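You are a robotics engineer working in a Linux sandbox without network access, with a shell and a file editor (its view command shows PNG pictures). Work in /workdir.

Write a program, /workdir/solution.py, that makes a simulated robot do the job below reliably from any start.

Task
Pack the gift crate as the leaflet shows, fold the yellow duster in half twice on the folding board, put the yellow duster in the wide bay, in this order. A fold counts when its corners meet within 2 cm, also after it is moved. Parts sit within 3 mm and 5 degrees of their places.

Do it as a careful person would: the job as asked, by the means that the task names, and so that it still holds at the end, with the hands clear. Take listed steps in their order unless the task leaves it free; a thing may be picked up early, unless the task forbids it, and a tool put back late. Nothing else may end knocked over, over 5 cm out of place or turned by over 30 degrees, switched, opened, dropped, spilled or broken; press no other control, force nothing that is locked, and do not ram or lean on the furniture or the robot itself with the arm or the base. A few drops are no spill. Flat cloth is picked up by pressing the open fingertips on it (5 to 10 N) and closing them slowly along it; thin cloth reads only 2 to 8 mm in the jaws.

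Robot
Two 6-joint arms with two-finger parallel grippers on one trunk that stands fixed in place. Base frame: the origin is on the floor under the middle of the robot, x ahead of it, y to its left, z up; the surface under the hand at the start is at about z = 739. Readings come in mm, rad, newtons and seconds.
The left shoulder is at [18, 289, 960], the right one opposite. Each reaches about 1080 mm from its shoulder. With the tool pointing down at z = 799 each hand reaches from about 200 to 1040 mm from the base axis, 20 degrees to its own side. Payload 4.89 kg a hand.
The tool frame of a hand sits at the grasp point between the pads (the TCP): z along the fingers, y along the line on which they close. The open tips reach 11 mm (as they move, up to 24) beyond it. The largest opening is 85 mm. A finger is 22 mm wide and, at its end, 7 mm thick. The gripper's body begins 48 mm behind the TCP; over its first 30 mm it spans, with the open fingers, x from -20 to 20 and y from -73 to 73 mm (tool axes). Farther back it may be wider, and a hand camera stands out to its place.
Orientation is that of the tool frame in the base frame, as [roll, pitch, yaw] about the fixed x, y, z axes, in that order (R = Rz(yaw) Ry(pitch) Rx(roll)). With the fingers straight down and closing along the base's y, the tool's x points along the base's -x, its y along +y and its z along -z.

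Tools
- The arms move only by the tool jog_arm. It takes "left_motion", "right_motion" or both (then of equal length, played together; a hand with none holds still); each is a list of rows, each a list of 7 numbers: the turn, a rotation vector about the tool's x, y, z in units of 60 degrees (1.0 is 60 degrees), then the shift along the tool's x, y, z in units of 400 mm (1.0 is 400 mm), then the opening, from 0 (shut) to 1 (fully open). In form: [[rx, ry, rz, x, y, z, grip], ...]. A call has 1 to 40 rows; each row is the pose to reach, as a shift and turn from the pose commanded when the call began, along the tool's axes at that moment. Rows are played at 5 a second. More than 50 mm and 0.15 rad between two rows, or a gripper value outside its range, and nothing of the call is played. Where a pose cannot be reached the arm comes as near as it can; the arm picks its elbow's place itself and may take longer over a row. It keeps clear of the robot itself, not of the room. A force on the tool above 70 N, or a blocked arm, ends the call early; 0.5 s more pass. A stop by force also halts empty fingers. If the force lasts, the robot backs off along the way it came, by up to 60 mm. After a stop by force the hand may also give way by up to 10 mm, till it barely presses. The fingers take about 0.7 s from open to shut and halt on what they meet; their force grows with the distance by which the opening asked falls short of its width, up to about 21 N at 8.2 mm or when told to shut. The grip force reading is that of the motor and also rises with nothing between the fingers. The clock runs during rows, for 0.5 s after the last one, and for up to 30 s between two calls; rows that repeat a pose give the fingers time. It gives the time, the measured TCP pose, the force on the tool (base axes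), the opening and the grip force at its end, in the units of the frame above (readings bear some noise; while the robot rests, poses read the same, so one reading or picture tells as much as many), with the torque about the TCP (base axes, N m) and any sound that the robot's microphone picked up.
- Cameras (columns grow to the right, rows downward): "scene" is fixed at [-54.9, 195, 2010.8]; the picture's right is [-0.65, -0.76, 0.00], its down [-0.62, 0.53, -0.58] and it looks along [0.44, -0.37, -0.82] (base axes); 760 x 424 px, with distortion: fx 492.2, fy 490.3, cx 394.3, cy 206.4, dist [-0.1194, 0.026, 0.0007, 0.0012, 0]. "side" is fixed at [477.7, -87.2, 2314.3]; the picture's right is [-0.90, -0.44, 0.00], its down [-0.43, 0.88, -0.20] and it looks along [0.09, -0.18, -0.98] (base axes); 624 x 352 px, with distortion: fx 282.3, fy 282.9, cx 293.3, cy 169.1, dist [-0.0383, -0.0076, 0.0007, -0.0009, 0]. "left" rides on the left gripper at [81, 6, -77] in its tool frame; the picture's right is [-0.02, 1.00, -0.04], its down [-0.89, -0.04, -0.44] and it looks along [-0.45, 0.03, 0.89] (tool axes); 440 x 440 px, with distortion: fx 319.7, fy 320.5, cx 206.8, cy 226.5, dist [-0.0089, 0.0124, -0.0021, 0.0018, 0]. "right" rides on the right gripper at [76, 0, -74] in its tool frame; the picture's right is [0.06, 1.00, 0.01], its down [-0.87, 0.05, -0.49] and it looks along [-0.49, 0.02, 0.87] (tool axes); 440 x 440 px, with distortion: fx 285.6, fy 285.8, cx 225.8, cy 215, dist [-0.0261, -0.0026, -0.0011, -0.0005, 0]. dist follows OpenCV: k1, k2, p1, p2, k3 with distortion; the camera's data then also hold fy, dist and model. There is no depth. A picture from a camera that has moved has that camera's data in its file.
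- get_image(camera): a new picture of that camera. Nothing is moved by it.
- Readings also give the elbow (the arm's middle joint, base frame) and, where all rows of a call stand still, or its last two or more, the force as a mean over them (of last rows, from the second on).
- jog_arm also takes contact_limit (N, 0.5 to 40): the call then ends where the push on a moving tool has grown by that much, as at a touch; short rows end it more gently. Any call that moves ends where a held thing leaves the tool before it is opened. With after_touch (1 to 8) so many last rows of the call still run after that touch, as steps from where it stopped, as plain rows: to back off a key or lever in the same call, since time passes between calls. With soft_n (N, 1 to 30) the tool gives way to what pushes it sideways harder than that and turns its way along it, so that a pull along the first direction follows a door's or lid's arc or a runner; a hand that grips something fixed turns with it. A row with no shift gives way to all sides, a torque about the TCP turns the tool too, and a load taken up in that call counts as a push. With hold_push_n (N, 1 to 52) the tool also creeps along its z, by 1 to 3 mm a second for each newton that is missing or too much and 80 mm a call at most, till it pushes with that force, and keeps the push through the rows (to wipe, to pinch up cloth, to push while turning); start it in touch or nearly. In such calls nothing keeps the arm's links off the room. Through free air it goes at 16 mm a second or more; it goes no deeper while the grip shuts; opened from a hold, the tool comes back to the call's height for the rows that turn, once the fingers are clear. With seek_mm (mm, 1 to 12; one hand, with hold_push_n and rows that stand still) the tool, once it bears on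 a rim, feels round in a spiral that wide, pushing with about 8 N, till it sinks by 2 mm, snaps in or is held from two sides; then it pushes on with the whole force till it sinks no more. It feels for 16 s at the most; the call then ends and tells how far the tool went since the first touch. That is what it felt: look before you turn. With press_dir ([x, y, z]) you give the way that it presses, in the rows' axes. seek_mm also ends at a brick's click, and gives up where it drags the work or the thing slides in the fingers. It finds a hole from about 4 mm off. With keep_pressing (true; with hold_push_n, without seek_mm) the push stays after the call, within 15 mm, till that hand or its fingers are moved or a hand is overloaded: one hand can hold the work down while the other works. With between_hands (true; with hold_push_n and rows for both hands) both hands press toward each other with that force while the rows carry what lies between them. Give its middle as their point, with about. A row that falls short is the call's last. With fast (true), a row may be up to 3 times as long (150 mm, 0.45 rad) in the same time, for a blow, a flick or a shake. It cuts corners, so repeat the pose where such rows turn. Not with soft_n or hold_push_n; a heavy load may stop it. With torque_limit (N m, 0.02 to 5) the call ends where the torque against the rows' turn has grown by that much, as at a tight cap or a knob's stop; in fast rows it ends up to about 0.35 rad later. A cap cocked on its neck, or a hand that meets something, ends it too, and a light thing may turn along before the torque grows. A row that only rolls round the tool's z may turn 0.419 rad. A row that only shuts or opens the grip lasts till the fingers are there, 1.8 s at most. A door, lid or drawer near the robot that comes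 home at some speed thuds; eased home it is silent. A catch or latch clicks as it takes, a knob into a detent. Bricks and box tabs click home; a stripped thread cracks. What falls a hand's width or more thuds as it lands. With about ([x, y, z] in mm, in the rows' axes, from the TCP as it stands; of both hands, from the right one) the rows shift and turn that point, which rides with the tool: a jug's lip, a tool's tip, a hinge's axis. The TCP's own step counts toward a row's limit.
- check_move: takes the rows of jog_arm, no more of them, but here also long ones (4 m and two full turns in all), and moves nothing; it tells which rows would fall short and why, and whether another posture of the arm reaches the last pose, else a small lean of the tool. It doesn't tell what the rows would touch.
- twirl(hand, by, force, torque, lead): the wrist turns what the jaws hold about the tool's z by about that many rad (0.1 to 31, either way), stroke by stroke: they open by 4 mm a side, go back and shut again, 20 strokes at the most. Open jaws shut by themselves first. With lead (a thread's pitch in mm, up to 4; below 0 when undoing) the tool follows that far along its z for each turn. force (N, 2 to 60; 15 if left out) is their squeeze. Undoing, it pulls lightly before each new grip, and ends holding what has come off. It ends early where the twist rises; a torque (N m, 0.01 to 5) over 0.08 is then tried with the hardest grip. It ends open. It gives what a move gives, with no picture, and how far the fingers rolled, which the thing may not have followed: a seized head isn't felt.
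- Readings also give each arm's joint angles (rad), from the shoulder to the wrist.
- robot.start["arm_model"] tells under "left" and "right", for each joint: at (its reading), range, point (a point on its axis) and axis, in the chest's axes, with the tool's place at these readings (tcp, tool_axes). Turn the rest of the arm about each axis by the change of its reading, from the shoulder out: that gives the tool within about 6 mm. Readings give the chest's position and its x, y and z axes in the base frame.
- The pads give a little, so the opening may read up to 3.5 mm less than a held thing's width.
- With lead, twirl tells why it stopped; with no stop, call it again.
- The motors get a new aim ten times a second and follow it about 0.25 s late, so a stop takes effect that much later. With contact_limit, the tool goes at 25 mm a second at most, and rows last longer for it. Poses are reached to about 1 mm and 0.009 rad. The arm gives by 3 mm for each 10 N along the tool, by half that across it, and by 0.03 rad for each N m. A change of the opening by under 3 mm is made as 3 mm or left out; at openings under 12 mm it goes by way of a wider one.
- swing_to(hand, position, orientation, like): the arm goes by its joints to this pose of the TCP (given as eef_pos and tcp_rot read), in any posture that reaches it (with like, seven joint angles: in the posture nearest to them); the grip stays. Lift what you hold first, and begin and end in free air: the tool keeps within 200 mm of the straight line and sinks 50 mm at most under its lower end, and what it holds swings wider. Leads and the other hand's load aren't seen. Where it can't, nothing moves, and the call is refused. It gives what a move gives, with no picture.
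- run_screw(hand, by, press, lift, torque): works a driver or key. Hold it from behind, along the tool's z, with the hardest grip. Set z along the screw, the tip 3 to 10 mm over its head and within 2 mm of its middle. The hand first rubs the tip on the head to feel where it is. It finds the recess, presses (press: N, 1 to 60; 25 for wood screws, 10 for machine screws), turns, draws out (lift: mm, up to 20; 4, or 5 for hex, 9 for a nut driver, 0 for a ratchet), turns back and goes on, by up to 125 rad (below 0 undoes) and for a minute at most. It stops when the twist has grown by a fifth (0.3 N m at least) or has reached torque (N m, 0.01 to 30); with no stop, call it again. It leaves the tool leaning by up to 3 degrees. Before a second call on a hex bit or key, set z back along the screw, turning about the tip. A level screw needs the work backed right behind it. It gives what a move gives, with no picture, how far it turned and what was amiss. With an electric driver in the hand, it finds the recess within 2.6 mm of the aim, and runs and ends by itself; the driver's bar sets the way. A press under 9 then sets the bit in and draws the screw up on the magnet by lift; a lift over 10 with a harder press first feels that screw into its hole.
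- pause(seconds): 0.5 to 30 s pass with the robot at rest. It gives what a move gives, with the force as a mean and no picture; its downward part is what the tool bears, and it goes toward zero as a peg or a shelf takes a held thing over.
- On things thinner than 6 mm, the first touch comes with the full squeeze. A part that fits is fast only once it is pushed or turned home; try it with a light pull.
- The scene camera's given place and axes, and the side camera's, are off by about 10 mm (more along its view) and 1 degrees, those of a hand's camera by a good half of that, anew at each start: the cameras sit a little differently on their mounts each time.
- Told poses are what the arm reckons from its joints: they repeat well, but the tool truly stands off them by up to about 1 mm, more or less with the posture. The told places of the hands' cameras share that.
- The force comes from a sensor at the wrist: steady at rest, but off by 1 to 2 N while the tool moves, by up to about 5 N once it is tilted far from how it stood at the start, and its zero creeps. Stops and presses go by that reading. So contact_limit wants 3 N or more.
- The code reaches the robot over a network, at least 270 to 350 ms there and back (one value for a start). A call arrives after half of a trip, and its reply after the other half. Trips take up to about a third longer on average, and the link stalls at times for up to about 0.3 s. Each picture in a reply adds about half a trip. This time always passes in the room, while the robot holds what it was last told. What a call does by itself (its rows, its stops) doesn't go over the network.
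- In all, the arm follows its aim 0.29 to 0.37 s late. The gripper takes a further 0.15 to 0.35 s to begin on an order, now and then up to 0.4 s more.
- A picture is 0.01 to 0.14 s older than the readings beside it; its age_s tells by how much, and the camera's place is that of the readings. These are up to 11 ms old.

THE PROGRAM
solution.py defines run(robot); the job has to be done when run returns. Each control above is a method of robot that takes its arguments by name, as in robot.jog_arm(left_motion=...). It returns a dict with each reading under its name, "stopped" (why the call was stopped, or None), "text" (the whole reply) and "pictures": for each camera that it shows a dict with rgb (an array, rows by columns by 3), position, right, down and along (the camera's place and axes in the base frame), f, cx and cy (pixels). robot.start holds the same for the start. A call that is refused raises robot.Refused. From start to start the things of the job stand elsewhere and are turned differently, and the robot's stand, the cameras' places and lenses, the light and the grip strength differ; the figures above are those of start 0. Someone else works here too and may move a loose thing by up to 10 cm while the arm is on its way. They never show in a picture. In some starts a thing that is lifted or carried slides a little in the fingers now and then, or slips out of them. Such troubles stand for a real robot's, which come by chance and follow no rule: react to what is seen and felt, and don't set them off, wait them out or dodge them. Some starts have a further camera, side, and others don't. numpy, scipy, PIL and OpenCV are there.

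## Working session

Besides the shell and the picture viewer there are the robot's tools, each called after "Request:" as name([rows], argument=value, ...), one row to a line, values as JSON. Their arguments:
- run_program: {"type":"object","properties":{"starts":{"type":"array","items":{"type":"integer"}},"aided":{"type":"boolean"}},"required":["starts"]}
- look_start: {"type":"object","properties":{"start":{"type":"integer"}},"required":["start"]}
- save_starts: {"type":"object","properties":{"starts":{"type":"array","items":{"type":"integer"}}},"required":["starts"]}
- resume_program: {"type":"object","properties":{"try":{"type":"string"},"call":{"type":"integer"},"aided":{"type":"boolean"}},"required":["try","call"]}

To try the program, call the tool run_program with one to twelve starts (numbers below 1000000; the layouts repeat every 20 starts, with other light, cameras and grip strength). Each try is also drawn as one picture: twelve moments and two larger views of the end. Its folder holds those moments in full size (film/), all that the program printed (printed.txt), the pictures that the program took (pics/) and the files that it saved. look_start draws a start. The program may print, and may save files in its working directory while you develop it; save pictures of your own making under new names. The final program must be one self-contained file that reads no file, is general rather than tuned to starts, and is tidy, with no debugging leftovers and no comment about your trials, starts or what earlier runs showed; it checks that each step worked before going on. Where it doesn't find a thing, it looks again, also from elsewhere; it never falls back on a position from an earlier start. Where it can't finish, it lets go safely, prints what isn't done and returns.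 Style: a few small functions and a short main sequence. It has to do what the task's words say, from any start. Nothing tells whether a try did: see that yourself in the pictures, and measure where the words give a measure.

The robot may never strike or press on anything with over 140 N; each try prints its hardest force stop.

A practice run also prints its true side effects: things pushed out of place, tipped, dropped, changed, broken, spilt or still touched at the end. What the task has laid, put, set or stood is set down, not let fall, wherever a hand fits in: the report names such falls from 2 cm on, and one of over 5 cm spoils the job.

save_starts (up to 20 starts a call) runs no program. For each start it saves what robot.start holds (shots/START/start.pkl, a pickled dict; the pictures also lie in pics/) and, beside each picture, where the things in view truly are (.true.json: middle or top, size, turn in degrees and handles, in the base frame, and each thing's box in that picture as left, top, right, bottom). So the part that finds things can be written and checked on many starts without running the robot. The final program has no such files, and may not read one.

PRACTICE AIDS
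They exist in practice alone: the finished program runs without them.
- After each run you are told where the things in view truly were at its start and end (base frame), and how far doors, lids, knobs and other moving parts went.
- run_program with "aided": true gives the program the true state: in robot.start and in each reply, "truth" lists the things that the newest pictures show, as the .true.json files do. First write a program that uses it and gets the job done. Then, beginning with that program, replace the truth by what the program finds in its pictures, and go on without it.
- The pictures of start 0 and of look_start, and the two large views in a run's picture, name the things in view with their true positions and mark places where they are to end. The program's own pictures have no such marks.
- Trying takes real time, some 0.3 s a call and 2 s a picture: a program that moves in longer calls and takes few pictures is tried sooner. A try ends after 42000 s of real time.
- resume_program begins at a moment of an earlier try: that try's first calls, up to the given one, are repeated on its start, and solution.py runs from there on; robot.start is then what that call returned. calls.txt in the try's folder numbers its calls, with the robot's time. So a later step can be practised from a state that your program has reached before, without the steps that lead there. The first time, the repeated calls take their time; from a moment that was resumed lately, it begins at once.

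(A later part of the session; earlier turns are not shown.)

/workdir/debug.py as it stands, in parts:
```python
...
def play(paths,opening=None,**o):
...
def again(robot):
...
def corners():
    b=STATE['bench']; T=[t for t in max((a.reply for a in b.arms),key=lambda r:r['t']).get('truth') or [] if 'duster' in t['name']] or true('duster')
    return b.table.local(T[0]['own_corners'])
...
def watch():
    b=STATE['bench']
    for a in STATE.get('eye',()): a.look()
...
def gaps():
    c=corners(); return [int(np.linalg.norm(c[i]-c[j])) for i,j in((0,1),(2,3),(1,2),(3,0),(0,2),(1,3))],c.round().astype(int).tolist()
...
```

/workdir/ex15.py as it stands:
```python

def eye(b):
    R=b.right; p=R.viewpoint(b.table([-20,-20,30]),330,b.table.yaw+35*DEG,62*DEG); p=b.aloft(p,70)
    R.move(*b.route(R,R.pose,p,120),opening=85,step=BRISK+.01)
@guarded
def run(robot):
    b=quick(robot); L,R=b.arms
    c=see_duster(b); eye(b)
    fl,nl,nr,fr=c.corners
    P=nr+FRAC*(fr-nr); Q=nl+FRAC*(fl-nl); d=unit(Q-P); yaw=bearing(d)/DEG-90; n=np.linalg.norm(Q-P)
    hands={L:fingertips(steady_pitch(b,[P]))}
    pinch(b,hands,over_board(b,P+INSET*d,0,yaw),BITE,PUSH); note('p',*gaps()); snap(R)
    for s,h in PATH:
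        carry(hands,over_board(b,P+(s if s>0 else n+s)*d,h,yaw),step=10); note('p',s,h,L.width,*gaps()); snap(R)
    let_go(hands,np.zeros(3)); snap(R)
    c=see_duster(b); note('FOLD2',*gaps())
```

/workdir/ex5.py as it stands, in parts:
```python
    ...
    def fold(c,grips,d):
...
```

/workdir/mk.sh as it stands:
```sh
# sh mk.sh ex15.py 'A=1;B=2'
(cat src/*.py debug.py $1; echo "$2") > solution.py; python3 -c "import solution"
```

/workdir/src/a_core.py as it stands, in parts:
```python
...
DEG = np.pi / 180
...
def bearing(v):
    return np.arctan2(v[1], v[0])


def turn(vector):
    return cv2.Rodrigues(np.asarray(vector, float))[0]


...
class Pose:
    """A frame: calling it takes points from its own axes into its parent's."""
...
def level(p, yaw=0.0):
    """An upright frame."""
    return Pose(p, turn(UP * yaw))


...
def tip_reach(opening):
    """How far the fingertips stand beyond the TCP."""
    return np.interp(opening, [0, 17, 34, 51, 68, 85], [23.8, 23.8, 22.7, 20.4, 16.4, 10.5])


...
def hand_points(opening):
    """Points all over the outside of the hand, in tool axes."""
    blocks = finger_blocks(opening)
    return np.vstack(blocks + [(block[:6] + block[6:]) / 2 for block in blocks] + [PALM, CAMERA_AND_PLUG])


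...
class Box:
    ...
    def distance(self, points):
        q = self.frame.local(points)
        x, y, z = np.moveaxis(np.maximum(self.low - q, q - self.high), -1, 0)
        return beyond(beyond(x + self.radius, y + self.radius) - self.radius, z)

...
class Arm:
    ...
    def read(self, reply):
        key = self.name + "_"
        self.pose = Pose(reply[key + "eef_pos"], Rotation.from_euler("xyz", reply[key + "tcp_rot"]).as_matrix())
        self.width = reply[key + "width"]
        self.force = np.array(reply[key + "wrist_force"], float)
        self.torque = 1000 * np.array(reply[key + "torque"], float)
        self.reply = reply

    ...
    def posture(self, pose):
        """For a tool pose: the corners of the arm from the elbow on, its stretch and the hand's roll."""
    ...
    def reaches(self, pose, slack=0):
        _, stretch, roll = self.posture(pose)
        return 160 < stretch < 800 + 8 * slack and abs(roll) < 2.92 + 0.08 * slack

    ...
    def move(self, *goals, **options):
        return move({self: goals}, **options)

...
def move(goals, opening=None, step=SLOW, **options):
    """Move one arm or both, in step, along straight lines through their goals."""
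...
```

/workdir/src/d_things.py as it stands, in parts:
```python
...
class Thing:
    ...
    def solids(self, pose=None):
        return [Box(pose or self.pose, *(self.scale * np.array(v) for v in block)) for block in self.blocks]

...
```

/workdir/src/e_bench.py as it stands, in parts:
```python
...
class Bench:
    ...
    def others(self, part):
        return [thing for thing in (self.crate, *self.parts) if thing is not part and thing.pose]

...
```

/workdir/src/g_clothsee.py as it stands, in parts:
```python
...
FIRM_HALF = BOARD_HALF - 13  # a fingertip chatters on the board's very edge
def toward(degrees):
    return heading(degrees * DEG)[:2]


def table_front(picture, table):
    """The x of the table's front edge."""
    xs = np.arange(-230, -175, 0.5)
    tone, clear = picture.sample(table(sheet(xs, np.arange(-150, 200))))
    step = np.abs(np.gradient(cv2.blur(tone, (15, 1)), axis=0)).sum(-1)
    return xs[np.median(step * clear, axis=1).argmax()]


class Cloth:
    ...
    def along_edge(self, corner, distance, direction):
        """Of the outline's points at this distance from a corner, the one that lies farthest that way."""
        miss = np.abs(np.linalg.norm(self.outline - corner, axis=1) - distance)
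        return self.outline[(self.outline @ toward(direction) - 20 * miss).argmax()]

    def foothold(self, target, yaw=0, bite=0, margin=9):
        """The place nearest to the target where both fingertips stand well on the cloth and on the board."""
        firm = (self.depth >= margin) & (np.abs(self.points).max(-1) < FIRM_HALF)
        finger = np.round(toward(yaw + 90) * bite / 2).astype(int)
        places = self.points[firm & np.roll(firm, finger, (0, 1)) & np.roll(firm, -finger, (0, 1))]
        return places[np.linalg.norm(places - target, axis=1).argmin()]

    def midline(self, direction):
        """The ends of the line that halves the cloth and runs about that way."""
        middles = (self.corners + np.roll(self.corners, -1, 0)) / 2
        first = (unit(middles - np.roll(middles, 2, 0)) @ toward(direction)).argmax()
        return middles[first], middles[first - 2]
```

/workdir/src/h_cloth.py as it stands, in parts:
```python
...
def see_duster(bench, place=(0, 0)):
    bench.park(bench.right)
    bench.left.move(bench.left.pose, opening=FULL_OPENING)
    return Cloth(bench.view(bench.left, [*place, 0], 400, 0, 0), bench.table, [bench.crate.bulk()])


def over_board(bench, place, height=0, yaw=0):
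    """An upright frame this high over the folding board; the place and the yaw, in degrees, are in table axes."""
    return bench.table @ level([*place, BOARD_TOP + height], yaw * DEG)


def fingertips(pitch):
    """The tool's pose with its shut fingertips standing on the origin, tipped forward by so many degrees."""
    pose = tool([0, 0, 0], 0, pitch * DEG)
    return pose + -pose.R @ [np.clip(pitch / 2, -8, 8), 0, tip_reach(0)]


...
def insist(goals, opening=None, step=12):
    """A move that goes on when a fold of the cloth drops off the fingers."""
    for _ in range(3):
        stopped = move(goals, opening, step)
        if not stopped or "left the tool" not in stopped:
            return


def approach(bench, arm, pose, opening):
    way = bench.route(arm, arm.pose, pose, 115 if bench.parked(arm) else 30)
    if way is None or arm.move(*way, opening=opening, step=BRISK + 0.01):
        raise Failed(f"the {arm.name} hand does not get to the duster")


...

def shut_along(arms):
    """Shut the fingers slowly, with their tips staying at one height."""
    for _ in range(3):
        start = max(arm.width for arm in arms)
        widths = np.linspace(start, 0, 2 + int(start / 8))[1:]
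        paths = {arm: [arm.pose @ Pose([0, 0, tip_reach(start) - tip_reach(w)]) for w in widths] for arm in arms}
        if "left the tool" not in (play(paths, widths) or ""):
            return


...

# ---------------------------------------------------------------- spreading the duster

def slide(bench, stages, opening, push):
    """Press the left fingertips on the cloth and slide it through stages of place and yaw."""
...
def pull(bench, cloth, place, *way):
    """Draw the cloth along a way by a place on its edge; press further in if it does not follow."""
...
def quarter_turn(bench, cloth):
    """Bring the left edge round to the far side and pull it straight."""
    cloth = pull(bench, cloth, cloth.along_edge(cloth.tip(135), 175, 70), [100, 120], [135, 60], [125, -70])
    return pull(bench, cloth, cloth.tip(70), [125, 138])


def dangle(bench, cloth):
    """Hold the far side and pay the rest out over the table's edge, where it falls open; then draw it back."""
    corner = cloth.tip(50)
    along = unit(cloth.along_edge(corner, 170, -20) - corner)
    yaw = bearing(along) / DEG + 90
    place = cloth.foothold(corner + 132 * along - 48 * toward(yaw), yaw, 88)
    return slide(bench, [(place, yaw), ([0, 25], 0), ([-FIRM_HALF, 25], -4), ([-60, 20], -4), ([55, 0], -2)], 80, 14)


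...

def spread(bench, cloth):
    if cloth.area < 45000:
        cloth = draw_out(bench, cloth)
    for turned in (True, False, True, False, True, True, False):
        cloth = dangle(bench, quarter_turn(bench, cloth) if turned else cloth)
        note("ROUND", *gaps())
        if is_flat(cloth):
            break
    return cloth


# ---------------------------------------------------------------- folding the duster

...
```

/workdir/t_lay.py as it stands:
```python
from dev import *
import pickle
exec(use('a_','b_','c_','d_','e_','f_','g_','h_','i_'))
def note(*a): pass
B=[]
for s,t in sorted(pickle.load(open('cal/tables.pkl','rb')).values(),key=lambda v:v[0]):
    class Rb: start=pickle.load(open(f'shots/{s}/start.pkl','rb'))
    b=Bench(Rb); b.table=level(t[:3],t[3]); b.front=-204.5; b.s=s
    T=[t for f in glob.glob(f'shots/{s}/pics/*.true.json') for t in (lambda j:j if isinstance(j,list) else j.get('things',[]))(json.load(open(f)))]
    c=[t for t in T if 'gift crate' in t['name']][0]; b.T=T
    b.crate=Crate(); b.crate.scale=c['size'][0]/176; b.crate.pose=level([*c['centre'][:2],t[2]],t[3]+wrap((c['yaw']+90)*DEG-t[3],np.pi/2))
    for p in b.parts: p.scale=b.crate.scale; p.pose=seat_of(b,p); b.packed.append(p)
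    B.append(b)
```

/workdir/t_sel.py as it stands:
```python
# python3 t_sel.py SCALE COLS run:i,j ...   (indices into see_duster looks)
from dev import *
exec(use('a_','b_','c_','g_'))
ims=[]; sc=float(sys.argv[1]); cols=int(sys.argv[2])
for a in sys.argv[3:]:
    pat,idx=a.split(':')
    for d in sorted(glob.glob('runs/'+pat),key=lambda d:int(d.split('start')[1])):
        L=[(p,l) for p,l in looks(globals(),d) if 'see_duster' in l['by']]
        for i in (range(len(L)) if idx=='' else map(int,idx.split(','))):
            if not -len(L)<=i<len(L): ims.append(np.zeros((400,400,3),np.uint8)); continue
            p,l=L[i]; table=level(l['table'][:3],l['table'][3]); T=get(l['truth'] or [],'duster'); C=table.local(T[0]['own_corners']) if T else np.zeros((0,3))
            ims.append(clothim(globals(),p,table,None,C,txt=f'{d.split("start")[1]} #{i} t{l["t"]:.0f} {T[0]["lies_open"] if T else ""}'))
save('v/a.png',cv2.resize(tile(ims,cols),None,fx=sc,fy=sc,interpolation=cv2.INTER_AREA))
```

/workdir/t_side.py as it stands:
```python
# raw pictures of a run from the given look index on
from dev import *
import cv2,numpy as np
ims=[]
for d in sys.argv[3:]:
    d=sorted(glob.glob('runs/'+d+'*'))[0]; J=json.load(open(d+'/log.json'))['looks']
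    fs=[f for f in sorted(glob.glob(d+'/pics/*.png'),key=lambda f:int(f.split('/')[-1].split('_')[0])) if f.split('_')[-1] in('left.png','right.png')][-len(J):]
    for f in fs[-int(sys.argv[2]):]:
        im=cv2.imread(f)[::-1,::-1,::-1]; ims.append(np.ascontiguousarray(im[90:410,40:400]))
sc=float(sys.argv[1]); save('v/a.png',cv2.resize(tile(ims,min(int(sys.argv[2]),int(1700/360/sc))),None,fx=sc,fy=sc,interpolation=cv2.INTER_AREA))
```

View /workdir/v/a.png

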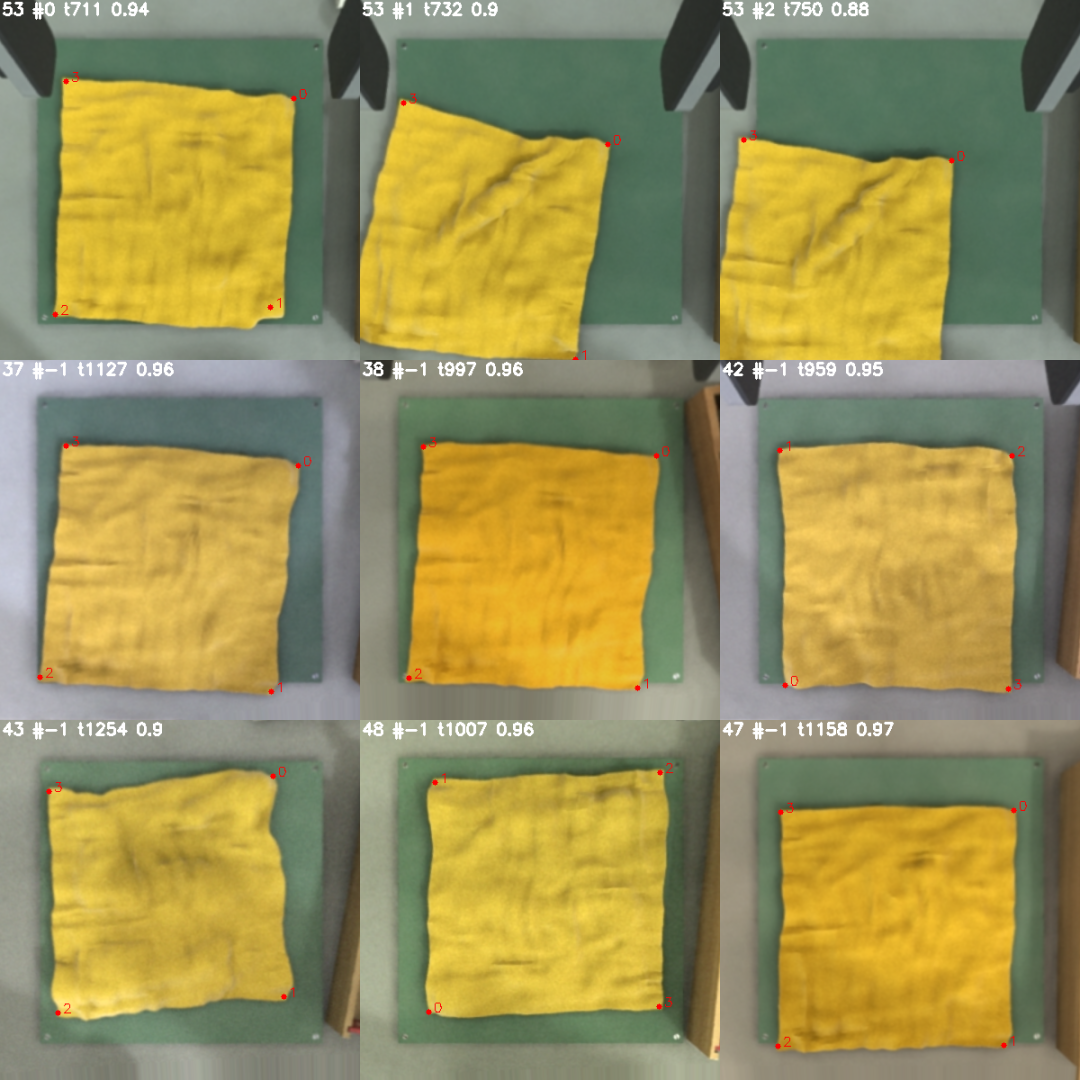

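```bash
cd /workdir && python3 - <<'E'
s=open('src/h_cloth.py').read()
i=s.index('# ---------------------------------------------------------------- folding the duster')
open('old6_fold.py','w').write(s[i:])
s=s[:i].rstrip()+'\n'
a=s.index('def shut_along'); b=s.index('# ---------------------------------------------------------------- spreading')
open('old6_pinch.py','w').write(s[a:b]); s=s[:a]+s[b:]
s=s.replace('def dangle(bench, cloth):','def dangle(bench, cloth, y):')
s=s.replace("([0, 25], 0), ([-FIRM_HALF, 25], -4), ([-60, 20], -4), ([55, 0], -2)]","([0, y], 0), ([-FIRM_HALF, y], -2), ([-60, y], -2), ([45, y], 0)]")
s=s.replace("def spread(bench, cloth):","def spread(bench, cloth, y):").replace("if turned else cloth)","if turned else cloth, np.clip(y, 5, 35))")
open('src/h_cloth.py','w').write(s)
E
cat > src/i_fold.py <<'E'


# ---------------------------------------------------------------- folding the duster

OVERHANG, BITE = 18, 14  # how far an edge is slid past the table's, and how much of it the jaws take
INSET = 30  # from a corner to the jaws
WIDE = 60


class Hold:
    """A hand that takes an edge of the cloth by its faces at this y, leaning out to its own side."""

    def __init__(self, bench, arm, y, lean):
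        self.bench, self.arm, self.y, self.lean = bench, arm, y, lean
        self.x = bench.front - OVERHANG + BITE

    def pose(self, place, height, slant, opening=0, yaw=0):
        """With the near fingertip at the place, and the hand slanting back by so many degrees."""
        frame = over_board(self.bench, place, height, yaw) @ Pose(np.zeros(3), turn([0, -slant * DEG, 0]))
        hand = level([opening / 2, 0, 0], self.arm.side * 90 * DEG) @ fingertips(-self.lean)
        return frame @ hand @ Pose([0, 0, tip_reach(0) - tip_reach(opening)])

    def scoop(self, opening=WIDE):
        """The way down in front of the table and up under the cloth."""
        stops = ((42, 20, 25), (36, -38, 48), (0, -38, 48), (0, -4, 48))
        return [self.pose([self.x - out, self.y], height, slant, opening) for out, height, slant in stops]

    def is_free(self, pose, opening):
        hand = pose(hand_points(opening))
        return (self.arm.reaches(pose) and self.arm.posture(pose)[1] > 178
                and all(box.distance(hand).min() > 5 for thing in self.bench.others(None) for box in thing.solids()))

    def lowest_slant(self, place, height, slant):
        """The first slant, from this one up, at which the hand gets to the place."""
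        return next((s for s in range(slant, 50, 3) if self.is_free(self.pose(place, height, s), 16)), 99)

    def strain(self, span):
        """How awkward it is to take the edge and lay it this far on."""
        if not all(self.is_free(pose, WIDE) for pose in self.scoop()):
            return 999
        return self.lowest_slant([self.x + span, self.y], 14, -30)


def best_hold(bench, arm, y, span):
    return min((Hold(bench, arm, y, lean) for lean in (30, 45, 38, 20)), key=lambda hold: hold.strain(span))


def best_place(bench, offsets, span=240):
    """Where along the table's edge these hands, at their offsets from it, fold most easily."""
    def strain(y):
        return sum(best_hold(bench, arm, y + offset - 8 * (arm is bench.left), span).strain(span)
                   for arm, offset in offsets.items()) + abs(y - 15) / 3

    return min((strain(y), y) for y in range(-40, 141, 10))


def near_edge(cloth, inset):
    left, right = cloth.corners[1:3]
    return cloth.along_edge(left, inset, 225), cloth.along_edge(right, inset, 135)


def offer(bench, cloth):
    """Slide the cloth straight on till its near edge juts squarely over the table's."""
    left, right = near_edge(cloth, INSET)
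    middle, yaw = (left + right) / 2, bearing(left - right) / DEG - 90
    goal = np.array([bench.front - OVERHANG, middle[1]])
    grip = cloth.foothold(middle + (16 - FIRM_HALF - goal[0]) * toward(yaw), yaw, 80)
    end = [goal[0] + (grip - middle) @ toward(yaw), grip[1]]
    note("edge", middle, round(yaw))
    return slide(bench, [(grip, yaw), (np.subtract(end, [6, 0]), 0), (end, 0)], 72, 12)


def take_edge(bench, holds):
    """Tells whether every hand got the cloth."""
    for hold in holds:
        approach(bench, hold.arm, hold.scoop()[0], WIDE)
    move({hold.arm: hold.scoop()[1:] for hold in holds}, step=12)
    watch()
    widths = np.r_[np.linspace(WIDE, 0, 9)[1:], 0, 0]
    play({hold.arm: [hold.scoop(width)[-1] for width in widths] for hold in holds}, widths)
    note("took", [hold.arm.width for hold in holds], *gaps()); watch()
    return all(hold.arm.width > 0.4 for hold in holds)


def turn_over(bench, goals):
    """Carry the held edge over like a page, so that the lower half stays put, and let go."""
    def go(share, height, slant, step):
        poses = {}
        for hold, goal in goals.items():
            place = np.add([hold.x, hold.y], share * (goal - [hold.x, hold.y]))
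            poses[hold.arm] = [hold.pose(place, height, min(hold.lowest_slant(place, height, slant), 48))]
        insist(poses, step=step)
        note("p", share, [hold.arm.width for hold in goals], *gaps())

    for stage in TURN:
        go(*stage, 10)
    watch()
    insist({hold.arm: [hold.arm.pose] for hold in goals}, 16)
    go(1.09, 22, -30, 5)
    go(1.05, 70, 0, 15)
    watch()
    return see_duster(bench, [-50, np.mean(list(goals.values()), 0)[1]])


def first_fold(bench, cloth, y):
    if abs(cloth.centre[1] - y) > 15:
        cloth = dangle(bench, cloth, y)
    cloth = offer(bench, cloth)
    far_left, near_left, near_right, far_right = cloth.corners
    goals = {best_hold(bench, arm, near[1] - INSET * arm.side, far[0] - bench.front): far - [BITE, INSET * arm.side]
             for arm, near, far in ((bench.left, near_left, far_left), (bench.right, near_right, far_right))}
    note("holds", [(round(hold.y), hold.lean, goal) for hold, goal in goals.items()])
    take_edge(bench, goals)
    return turn_over(bench, goals)
E
cat > t_e3.py <<'E'
from t_lay import *
for b in B:
    L,R=b.arms; t=time.time()
    print(b.s,best_place(b,{L:100,R:-100}),best_place(b,{R:-20}),best_place(b,{L:-20}),round(time.time()-t,1))
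E
python3 t_e3.py
cat > ex20.py <<'E'

TURN=((.2,48,20),(.5,92,-10),(.8,50,-30),(1,14,-30))
@guarded
def run(robot):
    b=again(robot); L,R=b.arms; STATE['eye']=[L,R]
    c=see_duster(b,[-70,0]); b.front=table_front(L.picture,b.table); y=best_place(b,{L:100,R:-100})[1]; note('front',b.front,y,c.centre)
    c=first_fold(b,c,y); note('FOLD1',*gaps())
E
sh mk.sh ex20.py ''
```

```text
0 (-58.333333333333336, 10) (-28.333333333333332, 10) (-21.666666666666664, -10) 1.4
1 (-58.333333333333336, 10) (-28.333333333333332, 10) (-28.333333333333332, 10) 1.4
2 (-52.333333333333336, 20) (-0.3333333333333339, -20) (1.6666666666666679, 110) 1.6
3 (-48.333333333333336, 50) (-28.333333333333332, 10) (1000.6666666666666, 10) 1.1
4 (-45.0, 60) (-28.333333333333332, 10) (1000.6666666666666, 10) 0.9
5 (-40.333333333333336, 20) (4.666666666666667, 10) (8.333333333333336, 130) 1.6
6 (-51.666666666666664, 40) (-28.333333333333332, 10) (-18.333333333333336, -20) 1.0
7 (-58.333333333333336, 10) (-28.333333333333332, 10) (-28.333333333333332, 10) 1.6
8 (-36.666666666666664, 40) (1.6666666666666667, 10) (1000.6666666666666, 10) 1.4
9 (-24.666666666666664, 40) (11.333333333333334, -10) (1000.6666666666666, 10) 1.5
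10 (-58.333333333333336, 10) (-28.333333333333332, 10) (1.6666666666666679, 110) 1.1
11 (-45.0, 60) (-28.333333333333332, 10) (1000.6666666666666, 10) 1.0
12 (-49.333333333333336, 10) (2.666666666666666, -20) (1.6666666666666679, 110) 1.5
13 (-13.333333333333334, 10) (48.33333333333333, -40) (-8.333333333333332, 80) 1.8
14 (-58.333333333333336, 10) (-4.333333333333333, 10) (5.0, 120) 1.5
15 (-45.0, 60) (-28.333333333333332, 10) (1000.6666666666666, 10) 1.0
16 (-21.666666666666664, 130) (-28.333333333333332, 10) (1000.6666666666666, 10) 0.9
17 (-35.0, 90) (-28.333333333333332, 10) (-28.333333333333332, 10) 1.0
18 (-23.0, 90) (-16.333333333333332, 10) (1000.6666666666666, 10) 1.3
19 (-55.0, 30) (-28.333333333333332, 10) (-28.333333333333332, 10) 1.2
```

Request:
resume_program(try="046_start53", call=371, aided=true)

```text
start 53: the program ran to its end; ended at 777 s after 39 calls; force stops 0; side effects: none; picture: runs/051_start53/film.png
truly, at the start (base frame, mm): long pale divider middle [829.0, 63.0, 772.0], turned -77.0 degrees; short dark divider middle [761.0, 48.0, 772.0], turned -77.0 degrees; long pale divider middle [727.0, 40.0, 772.0], turned 103.0 degrees; short dark divider middle [795.0, 55.0, 772.0], turned -77.0 degrees; name board middle [863.0, 71.0, 772.0], turned 103.0 degrees; feed bottle middle [584.0, -3.0, 792.0], turned 75.0 degrees; twine spool middle [658.0, -40.0, 780.0], turned 153.0 degrees; oil bottle middle [597.0, -100.0, 792.0], turned 27.0 degrees; seedling pot middle [533.0, -33.0, 779.0], turned -76.0 degrees; wax jar middle [559.0, 80.0, 779.0], turned -110.0 degrees; seedling pot middle [660.0, 96.0, 779.0], turned 20.0 degrees; yellow duster middle [571.0, 527.0, 769.0], its own corners [[622.0, 634.0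, 770.0], [665.0, 566.0, 757.0], [501.0, 420.0, 753.0], [473.0, 575.0, 753.0]], 37% lying open; folding board top [583.0, 531.0, 752.0], turned -77.0 degrees; wide bay top [562.0, 227.0, 753.0], turned -79.0 degrees; gift crate middle [621.0, 238.0, 771.0], turned -79.0 degrees
truly, at the end (base frame, mm): long pale divider middle [652.0, 244.0, 773.0], turned -79.0 degrees; short dark divider middle [710.0, 226.0, 773.0], turned 11.0 degrees; long pale divider middle [710.0, 255.0, 773.0], turned 101.0 degrees; short dark divider middle [700.0, 282.0, 773.0], turned 11.0 degrees; name board middle [477.0, 213.0, 773.0], turned 101.0 degrees; feed bottle middle [728.0, 317.0, 798.0], turned 99.0 degrees; twine spool middle [740.0, 260.0, 786.0], turned -177.0 degrees; oil bottle middle [750.0, 205.0, 798.0], turned 56.0 degrees; seedling pot middle [670.0, 306.0, 785.0], turned 10.0 degrees; wax jar middle [681.0, 249.0, 785.0], turned -145.0 degrees; seedling pot middle [691.0, 195.0, 785.0], turned 11.0 degrees; yellow duster middle [540.0, 545.0, 755.0], its own corners [[637.0, 419.0, 754.0], [419.0, 507.0, 753.0], [595.0, 672.0, 755.0], [605.0, 677.0, 753.0]], 58% lying open; folding board top [583.0, 531.0, 752.0], turned -77.0 degrees; wide bay top [562.0, 227.0, 753.0], turned -79.0 degrees; gift crate middle [621.0, 238.0, 771.0], turned -79.0 degrees
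```

```bash
cd /workdir && cut -c1-220 runs/051*/notes.txt; python3 t_side.py 0.9 9 051
```

```text
712   see 0.94 [272. 261.] 1.066 -2 [262 253 240 255]
712 front -204.5 10 [-26.21   8.29]
712 edge [-156.2   12.5] -2
723   load 1 [14. -1.]
728 !! left stopped in row 2 (left hand): the held thing left the tool; the commanded pose is now the measured one [-0.1 -0.2 -2.9] insist slide
732   see 0.88 [264. 264.] 1.087 1 [261 256 211 245]
732 holds [(96, 45, ([ 27.62, 102.62])), (-97, 38, ([ 17.84, -81.84]))]
748 took [1.6, 0.0] [209, 258, 237, 242, 351, 316] [[32, -112, 9], [-177, -101, 1], [-220, 133, 4], [39, 130, 6]]
751 p 0.2 [1.6, 0.0] [222, 212, 237, 242, 319, 321] [[32, -112, 9], [-190, -95, 1], [-165, 134, 60], [40, 130, 6]]
754 p 0.5 [1.6, 0.0] [219, 161, 233, 246, 295, 285] [[30, -117, 8], [-180, -51, 1], [-88, 136, 105], [40, 130, 6]]
757 p 0.8 [1.6, 0.0] [213, 78, 234, 249, 264, 262] [[30, -118, 8], [-165, -31, 1], [-14, 138, 61], [41, 132, 6]]
760 p 1 [1.6, 0.0] [235, 26, 237, 259, 260, 251] [[27, -120, 7], [-166, 13, 6], [34, 139, 25], [52, 138, 6]]
764 p 1.09 [15.7, 16.0] [235, 11, 241, 259, 256, 251] [[27, -120, 7], [-166, 13, 6], [41, 136, 8], [52, 138, 6]]
767 p 1.05 [15.7, 16.0] [235, 11, 241, 259, 256, 251] [[27, -120, 7], [-166, 13, 6], [41, 136, 8], [52, 138, 6]]
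776   see 0.58 [212. 265.] 1.226 -6 [128 237 146 258]
776 FOLD1 [235, 11, 241, 259, 256, 251] [[27, -120, 7], [-166, 13, 6], [41, 136, 8], [52, 138, 6]]
```

View /workdir/v/a.png

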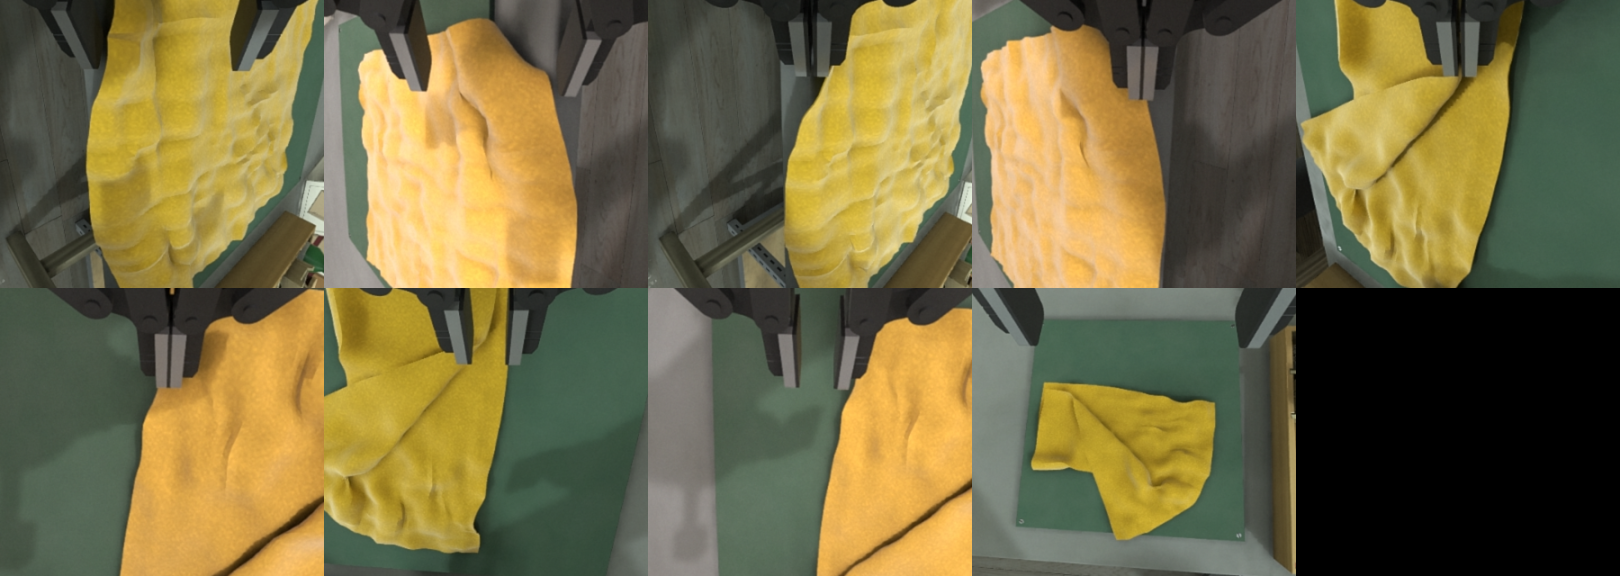

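```bash
cd /workdir
cat > ex22.py <<'E'

@guarded
def run(robot):
    b=again(robot); L,R=b.arms
    c=see_duster(b,[-70,0])
    c=dangle(b,c,10); note('A',*gaps())
    c=dangle(b,quarter_turn(b,c),10); note('B',*gaps())
    c=dangle(b,quarter_turn(b,c),10); note('C',*gaps())
E
sh mk.sh ex22.py ''
```

```text
(no output)
```

Request:
resume_program(try="046_start53", call=371, aided=true)

```text
start 53: the program ran to its end; ended at 883 s after 87 calls; force stops 0; side effects: none; picture: runs/052_start53/film.png
truly, at the start (base frame, mm): long pale divider middle [829.0, 63.0, 772.0], turned -77.0 degrees; short dark divider middle [761.0, 48.0, 772.0], turned -77.0 degrees; long pale divider middle [727.0, 40.0, 772.0], turned 103.0 degrees; short dark divider middle [795.0, 55.0, 772.0], turned -77.0 degrees; name board middle [863.0, 71.0, 772.0], turned 103.0 degrees; feed bottle middle [584.0, -3.0, 792.0], turned 75.0 degrees; twine spool middle [658.0, -40.0, 780.0], turned 153.0 degrees; oil bottle middle [597.0, -100.0, 792.0], turned 27.0 degrees; seedling pot middle [533.0, -33.0, 779.0], turned -76.0 degrees; wax jar middle [559.0, 80.0, 779.0], turned -110.0 degrees; seedling pot middle [660.0, 96.0, 779.0], turned 20.0 degrees; yellow duster middle [571.0, 527.0, 769.0], its own corners [[622.0, 634.0, 770.0], [665.0, 566.0, 757.0], [501.0, 420.0, 753.0], [473.0, 575.0, 753.0]], 37% lying open; folding board top [583.0, 531.0, 752.0], turned -77.0 degrees; wide bay top [562.0, 227.0, 753.0], turned -79.0 degrees; gift crate middle [621.0, 238.0, 771.0], turned -79.0 degrees
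truly, at the end (base frame, mm): long pale divider middle [652.0, 244.0, 773.0], turned -79.0 degrees; short dark divider middle [710.0, 226.0, 773.0], turned 11.0 degrees; long pale divider middle [710.0, 255.0, 773.0], turned 101.0 degrees; short dark divider middle [700.0, 282.0, 773.0], turned 11.0 degrees; name board middle [477.0, 213.0, 773.0], turned 101.0 degrees; feed bottle middle [728.0, 317.0, 798.0], turned 99.0 degrees; twine spool middle [740.0, 260.0, 786.0], turned -177.0 degrees; oil bottle middle [750.0, 205.0, 798.0], turned 56.0 degrees; seedling pot middle [670.0, 306.0, 785.0], turned 10.0 degrees; wax jar middle [681.0, 249.0, 785.0], turned -145.0 degrees; seedling pot middle [691.0, 195.0, 785.0], turned 11.0 degrees; yellow duster middle [549.0, 529.0, 753.0], its own corners [[388.0, 607.0, 753.0], [634.0, 689.0, 753.0], [709.0, 438.0, 753.0], [448.0, 377.0, 753.0]], 94% lying open; folding board top [583.0, 531.0, 752.0], turned -77.0 degrees; wide bay top [562.0, 227.0, 753.0], turned -79.0 degrees; gift crate middle [621.0, 238.0, 771.0], turned -79.0 degrees
```

```bash
cd /workdir && grep -v '!!' runs/052*/notes.txt | cut -c1-220; python3 t_sel.py 0.7 6 '046_start53:' '052*:1,2,3,4,5,6,7'
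```

```text
712   see 0.94 [272. 261.] 1.066 -2 [262 253 240 255]
722   load 1 [17.  0.]
739   see 0.96 [276. 261.] 1.039 3 [267 251 262 257]
739 A [261, 262, 251, 253, 367, 360] [[91, -115, 6], [-171, -125, 1], [-186, 126, 1], [76, 138, 6]]
749   load 1 [ 6. 10.]
763   see 0.79 [267. 265.] 1.125 22 [264 236 201 203]
774   load 2 [6. 5.]
782   see 0.99 [274. 270.] 1.055 25 [268 260 244 265]
791   load 1 [15.  2.]
809   see 0.89 [273. 263.] 1.052 14 [260 255 260 218]
809 B [255, 214, 256, 258, 363, 331] [[-116, -170, 6], [-175, 79, 1], [74, 140, 6], [121, -70, 6]]
818   load 1 [ 8. 19.]
832   see 0.5 [324. 185.] 1.248 -8 [175  93 324 186]
843   load 1 [ 8. -9.]
851   see 0.83 [271. 270.] 1.128 24 [266 179 230 265]
864   load 3 [16. -2.]
882   see 0.94 [276. 269.] 1.035 2 [259 237 270 265]
882 C [259, 268, 261, 237, 362, 363] [[-175, 118, 6], [83, 144, 6], [101, -118, 6], [-167, -120, 6]]
```

View /workdir/v/a.png

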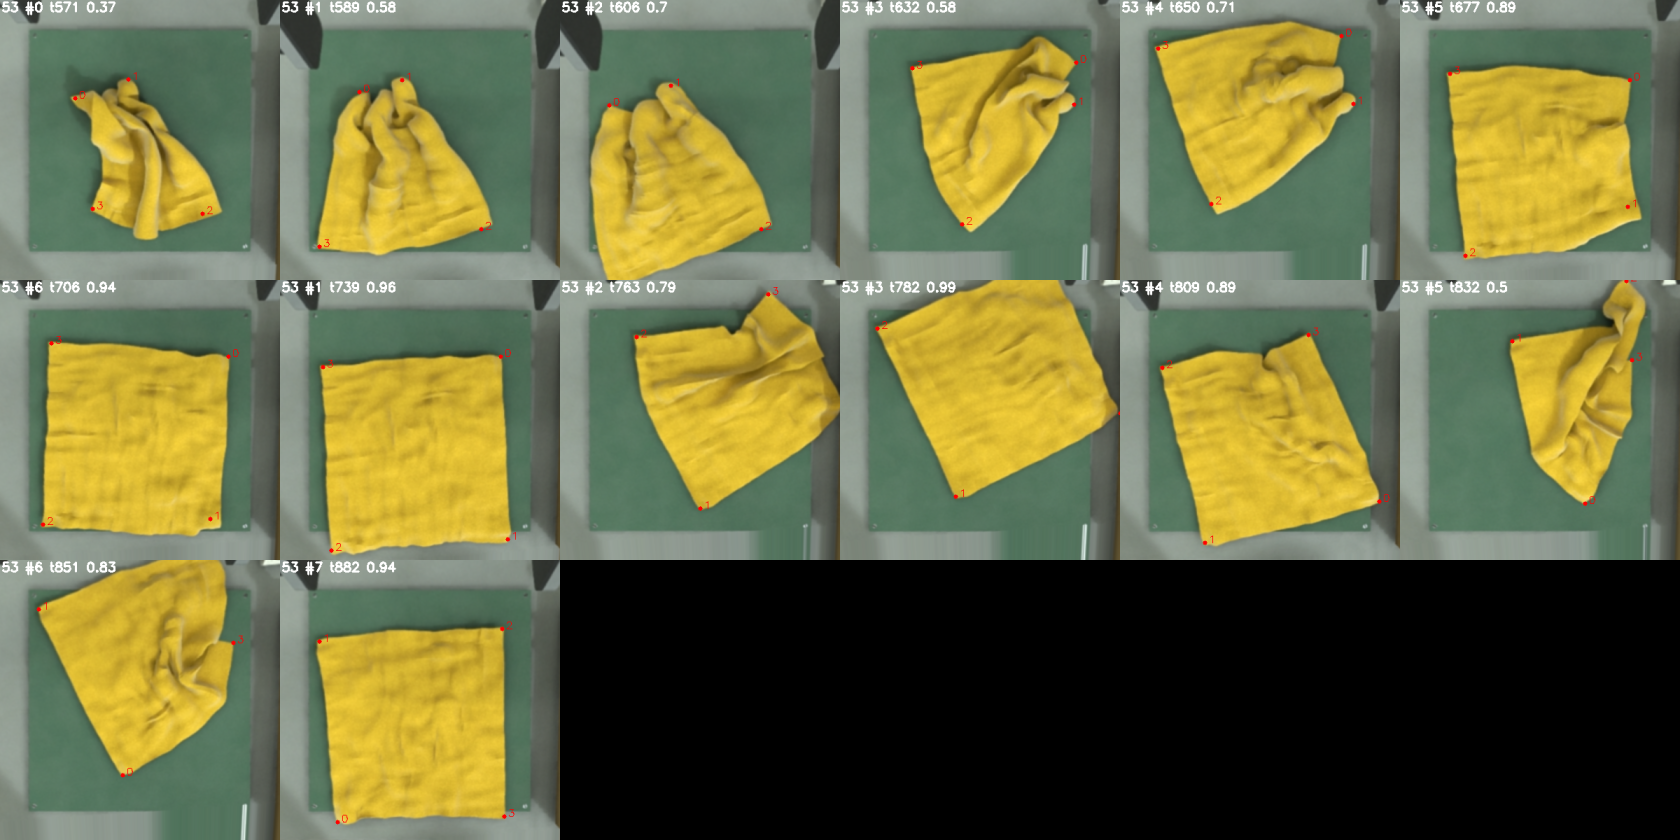

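```bash
cd /workdir; grep get_image runs/052*/calls.txt | tail -9 | head -3; sh mk.sh ex20.py ''
```

```text
372 706.7 s get_image
376 712.2 s get_image
389 739.8 s get_image
```

Request:
resume_program(try="052_start53", call=389, aided=true)

```text
start 53: the program ran to its end; ended at 808 s after 39 calls; force stops 0; side effects: none; picture: runs/053_start53/film.png
truly, at the start (base frame, mm): long pale divider middle [829.0, 63.0, 772.0], turned -77.0 degrees; short dark divider middle [761.0, 48.0, 772.0], turned -77.0 degrees; long pale divider middle [727.0, 40.0, 772.0], turned 103.0 degrees; short dark divider middle [795.0, 55.0, 772.0], turned -77.0 degrees; name board middle [863.0, 71.0, 772.0], turned 103.0 degrees; feed bottle middle [584.0, -3.0, 792.0], turned 75.0 degrees; twine spool middle [658.0, -40.0, 780.0], turned 153.0 degrees; oil bottle middle [597.0, -100.0, 792.0], turned 27.0 degrees; seedling pot middle [533.0, -33.0, 779.0], turned -76.0 degrees; wax jar middle [559.0, 80.0, 779.0], turned -110.0 degrees; seedling pot middle [660.0, 96.0, 779.0], turned 20.0 degrees; yellow duster middle [571.0, 527.0, 769.0], its own corners [[622.0, 634.0, 770.0], [665.0, 566.0, 757.0], [501.0, 420.0, 753.0], [473.0, 575.0, 753.0]], 37% lying open; folding board top [583.0, 531.0, 752.0], turned -77.0 degrees; wide bay top [562.0, 227.0, 753.0], turned -79.0 degrees; gift crate middle [621.0, 238.0, 771.0], turned -79.0 degrees
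truly, at the end (base frame, mm): long pale divider middle [652.0, 244.0, 773.0], turned -79.0 degrees; short dark divider middle [710.0, 226.0, 773.0], turned 11.0 degrees; long pale divider middle [710.0, 255.0, 773.0], turned 101.0 degrees; short dark divider middle [700.0, 282.0, 773.0], turned 11.0 degrees; name board middle [477.0, 213.0, 773.0], turned 101.0 degrees; feed bottle middle [728.0, 317.0, 798.0], turned 99.0 degrees; twine spool middle [740.0, 260.0, 786.0], turned -177.0 degrees; oil bottle middle [750.0, 205.0, 798.0], turned 56.0 degrees; seedling pot middle [670.0, 306.0, 785.0], turned 10.0 degrees; wax jar middle [681.0, 249.0, 785.0], turned -145.0 degrees; seedling pot middle [691.0, 195.0, 785.0], turned 11.0 degrees; yellow duster middle [568.0, 529.0, 755.0], its own corners [[661.0, 430.0, 753.0], [655.0, 432.0, 764.0], [600.0, 663.0, 756.0], [603.0, 660.0, 753.0]], 47% lying open; folding board top [583.0, 531.0, 752.0], turned -77.0 degrees; wide bay top [562.0, 227.0, 753.0], turned -79.0 degrees; gift crate middle [621.0, 238.0, 771.0], turned -79.0 degrees
```

```bash
cd /workdir && d=$(ls -d runs/* | tail -1); echo $d; cut -c1-220 $d/notes.txt; python3 t_side.py 0.9 9 $(basename $d)
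```

```text
runs/053_start53
744   see 0.96 [278. 261.] 1.041 3 [268 252 263 256]
744 front -204.5 10 [-46.11   7.1 ]
744 edge [-183.38    1.  ] 4
755   load 1 [14. -1.]
759 !! left stopped in row 2 (left hand): the held thing left the tool; the commanded pose is now the measured one [ 1.  -0.5 -3.1] insist slide
764   see 0.92 [272. 262.] 1.04 2 [265 256 256 239]
764 holds [(102, 45, ([33.68, 95.62])), (-95, 45, ([ 31.45, -83.84]))]
779 took [1.6, 1.6] [259, 262, 252, 237, 361, 355] [[47, -116, 7], [-213, -121, 8], [-217, 132, 5], [46, 122, 6]]
783 p 0.2 [1.6, 1.6] [217, 213, 250, 237, 326, 324] [[47, -116, 7], [-165, -119, 56], [-161, 131, 56], [46, 122, 6]]
786 p 0.5 [1.6, 1.6] [165, 162, 244, 239, 295, 288] [[47, -117, 6], [-86, -116, 104], [-85, 129, 103], [46, 122, 6]]
789 p 0.8 [1.6, 1.6] [84, 76, 241, 239, 257, 249] [[47, -117, 6], [-15, -113, 63], [-9, 129, 59], [46, 122, 6]]
791 p 1 [1.6, 1.6] [29, 19, 238, 237, 243, 234] [[53, -115, 6], [32, -111, 27], [39, 127, 23], [47, 122, 6]]
796 p 1.09 [15.7, 15.7] [12, 5, 237, 237, 240, 234] [[53, -115, 6], [47, -112, 17], [44, 126, 9], [47, 122, 6]]
797 p 1.05 [15.7, 15.7] [12, 5, 237, 237, 240, 234] [[53, -115, 6], [47, -112, 17], [44, 126, 9], [47, 122, 6]]
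807   see 0.47 [135. 262.] 1.074 2 [127 259 124 238]
807 FOLD1 [12, 5, 237, 237, 240, 234] [[53, -115, 6], [47, -112, 17], [44, 126, 9], [47, 122, 6]]
```

View /workdir/v/a.png

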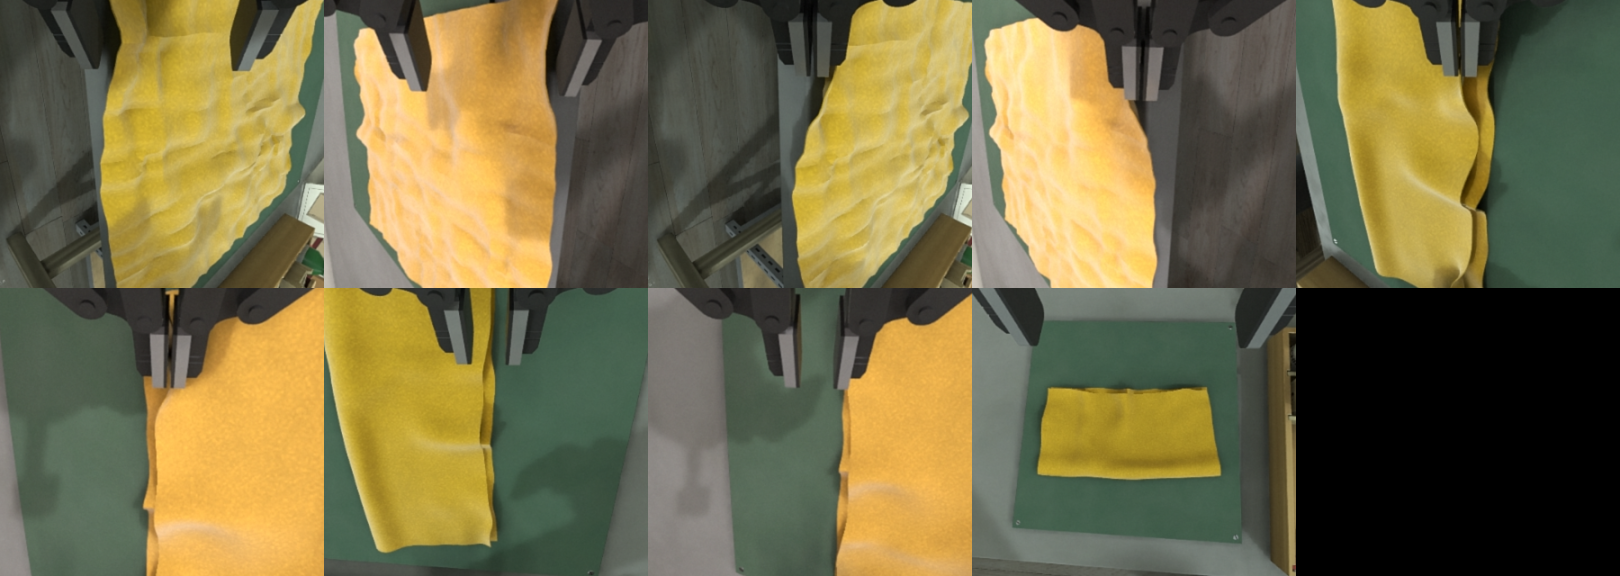

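```bash
cd /workdir; grep get_image runs/053*/calls.txt | tail -1
python3 - <<'E'
s=open('src/i_fold.py').read()
i=s.index('def first_fold')
s=s[:i]+'''def fold(bench, cloth, insets):
    """Lay the near edge on the far one. Each hand takes it this far from the left corner, or from the right if below 0."""
    far_left, near_left, near_right, far_right = cloth.corners
    goals = {}
    for arm, inset in insets.items():
        near, far = (near_left, far_left) if inset > 0 else (near_right, far_right)
        goals[best_hold(bench, arm, near[1] - inset, far[0] - bench.front)] = far - [BITE, inset]
    note("holds", [(round(hold.y), hold.lean, goal) for hold, goal in goals.items()])
    take_edge(bench, goals)
    return turn_over(bench, goals)


def first_fold(bench, cloth, y):
    if abs(cloth.centre[1] - y) > 15:
        cloth = dangle(bench, cloth, y)
    return fold(bench, offer(bench, cloth), {bench.left: INSET, bench.right: -INSET})


def turn_strip(bench, cloth, y):
    """Pull the once-folded cloth round by its ends till it lies along x with its open side on the right."""
    cloth = pull(bench, cloth, cloth.midline(80)[0], [60, 120], [135, y / 2 + 50])
    note("turn", *gaps())
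    for x in (-140, 135, -140, 135, -140):
        end = cloth.midline(200 if x < 0 else 20)[0]
        cloth = pull(bench, cloth, end, [x, y] + (end - [x, y]) * [0.3, 0.55], [x, y])
        note("turn", *gaps())
        if x < 0 and all(abs(end[1] - y) < 18 for end in cloth.midline(0)):
            break
    return cloth


def second_fold(bench, cloth):
    (_, y), arm = min(((best_place(bench, {arm: -20}), arm) for arm in bench.arms[::-1]), key=lambda plan: plan[0])
    note("fold2", arm.name, y)
    return fold(bench, offer(bench, turn_strip(bench, cloth, y)), {arm: -45})
'''
open('src/i_fold.py','w').write(s)
E
cat > ex23.py <<'E'

TURN=((.2,48,20),(.5,92,-10),(.8,50,-30),(1,16,-30))
@guarded
def run(robot):
    b=again(robot); L,R=b.arms; STATE['eye']=[L]
    c=see_duster(b,[-70,0]); b.front=table_front(L.picture,b.table)
    c=second_fold(b,c); note('FOLD2',*gaps())
E
sh mk.sh ex23.py ''
cat > last.sh <<'E'
# sh last.sh SCALE N
d=$(ls -d runs/* | tail -1); echo $d; grep -v -e 'left the tool' -e '  load' $d/notes.txt | cut -c1-200; grep get_image $d/calls.txt | tail -$2 | cut -d' ' -f1 | xargs; python3 t_side.py $1 $2 $(basename $d)
E
```

```text
428 807.4 s get_image
```

Request:
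resume_program(try="053_start53", call=428, aided=true)

```text
start 53: the program ran to its end; ended at 907 s after 53 calls; force stops 0; side effects: none; picture: runs/054_start53/film.png
truly, at the start (base frame, mm): long pale divider middle [829.0, 63.0, 772.0], turned -77.0 degrees; short dark divider middle [761.0, 48.0, 772.0], turned -77.0 degrees; long pale divider middle [727.0, 40.0, 772.0], turned 103.0 degrees; short dark divider middle [795.0, 55.0, 772.0], turned -77.0 degrees; name board middle [863.0, 71.0, 772.0], turned 103.0 degrees; feed bottle middle [584.0, -3.0, 792.0], turned 75.0 degrees; twine spool middle [658.0, -40.0, 780.0], turned 153.0 degrees; oil bottle middle [597.0, -100.0, 792.0], turned 27.0 degrees; seedling pot middle [533.0, -33.0, 779.0], turned -76.0 degrees; wax jar middle [559.0, 80.0, 779.0], turned -110.0 degrees; seedling pot middle [660.0, 96.0, 779.0], turned 20.0 degrees; yellow duster middle [571.0, 527.0, 769.0], its own corners [[622.0, 634.0, 770.0], [665.0, 566.0, 757.0], [501.0, 420.0, 753.0], [473.0, 575.0, 753.0]], 37% lying open; folding board top [583.0, 531.0, 752.0], turned -77.0 degrees; wide bay top [562.0, 227.0, 753.0], turned -79.0 degrees; gift crate middle [621.0, 238.0, 771.0], turned -79.0 degrees
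truly, at the end (base frame, mm): long pale divider middle [652.0, 244.0, 773.0], turned -79.0 degrees; short dark divider middle [710.0, 226.0, 773.0], turned 11.0 degrees; long pale divider middle [710.0, 255.0, 773.0], turned 101.0 degrees; short dark divider middle [700.0, 282.0, 773.0], turned 11.0 degrees; name board middle [477.0, 213.0, 773.0], turned 101.0 degrees; feed bottle middle [728.0, 317.0, 798.0], turned 99.0 degrees; twine spool middle [740.0, 260.0, 786.0], turned -177.0 degrees; oil bottle middle [750.0, 205.0, 798.0], turned 56.0 degrees; seedling pot middle [670.0, 306.0, 785.0], turned 10.0 degrees; wax jar middle [681.0, 249.0, 785.0], turned -145.0 degrees; seedling pot middle [691.0, 195.0, 785.0], turned 11.0 degrees; yellow duster middle [536.0, 570.0, 755.0], its own corners [[585.0, 505.0, 755.0], [600.0, 515.0, 755.0], [606.0, 516.0, 754.0], [599.0, 513.0, 753.0]], 27% lying open; folding board top [583.0, 531.0, 752.0], turned -77.0 degrees; wide bay top [562.0, 227.0, 753.0], turned -79.0 degrees; gift crate middle [621.0, 238.0, 771.0], turned -79.0 degrees
```

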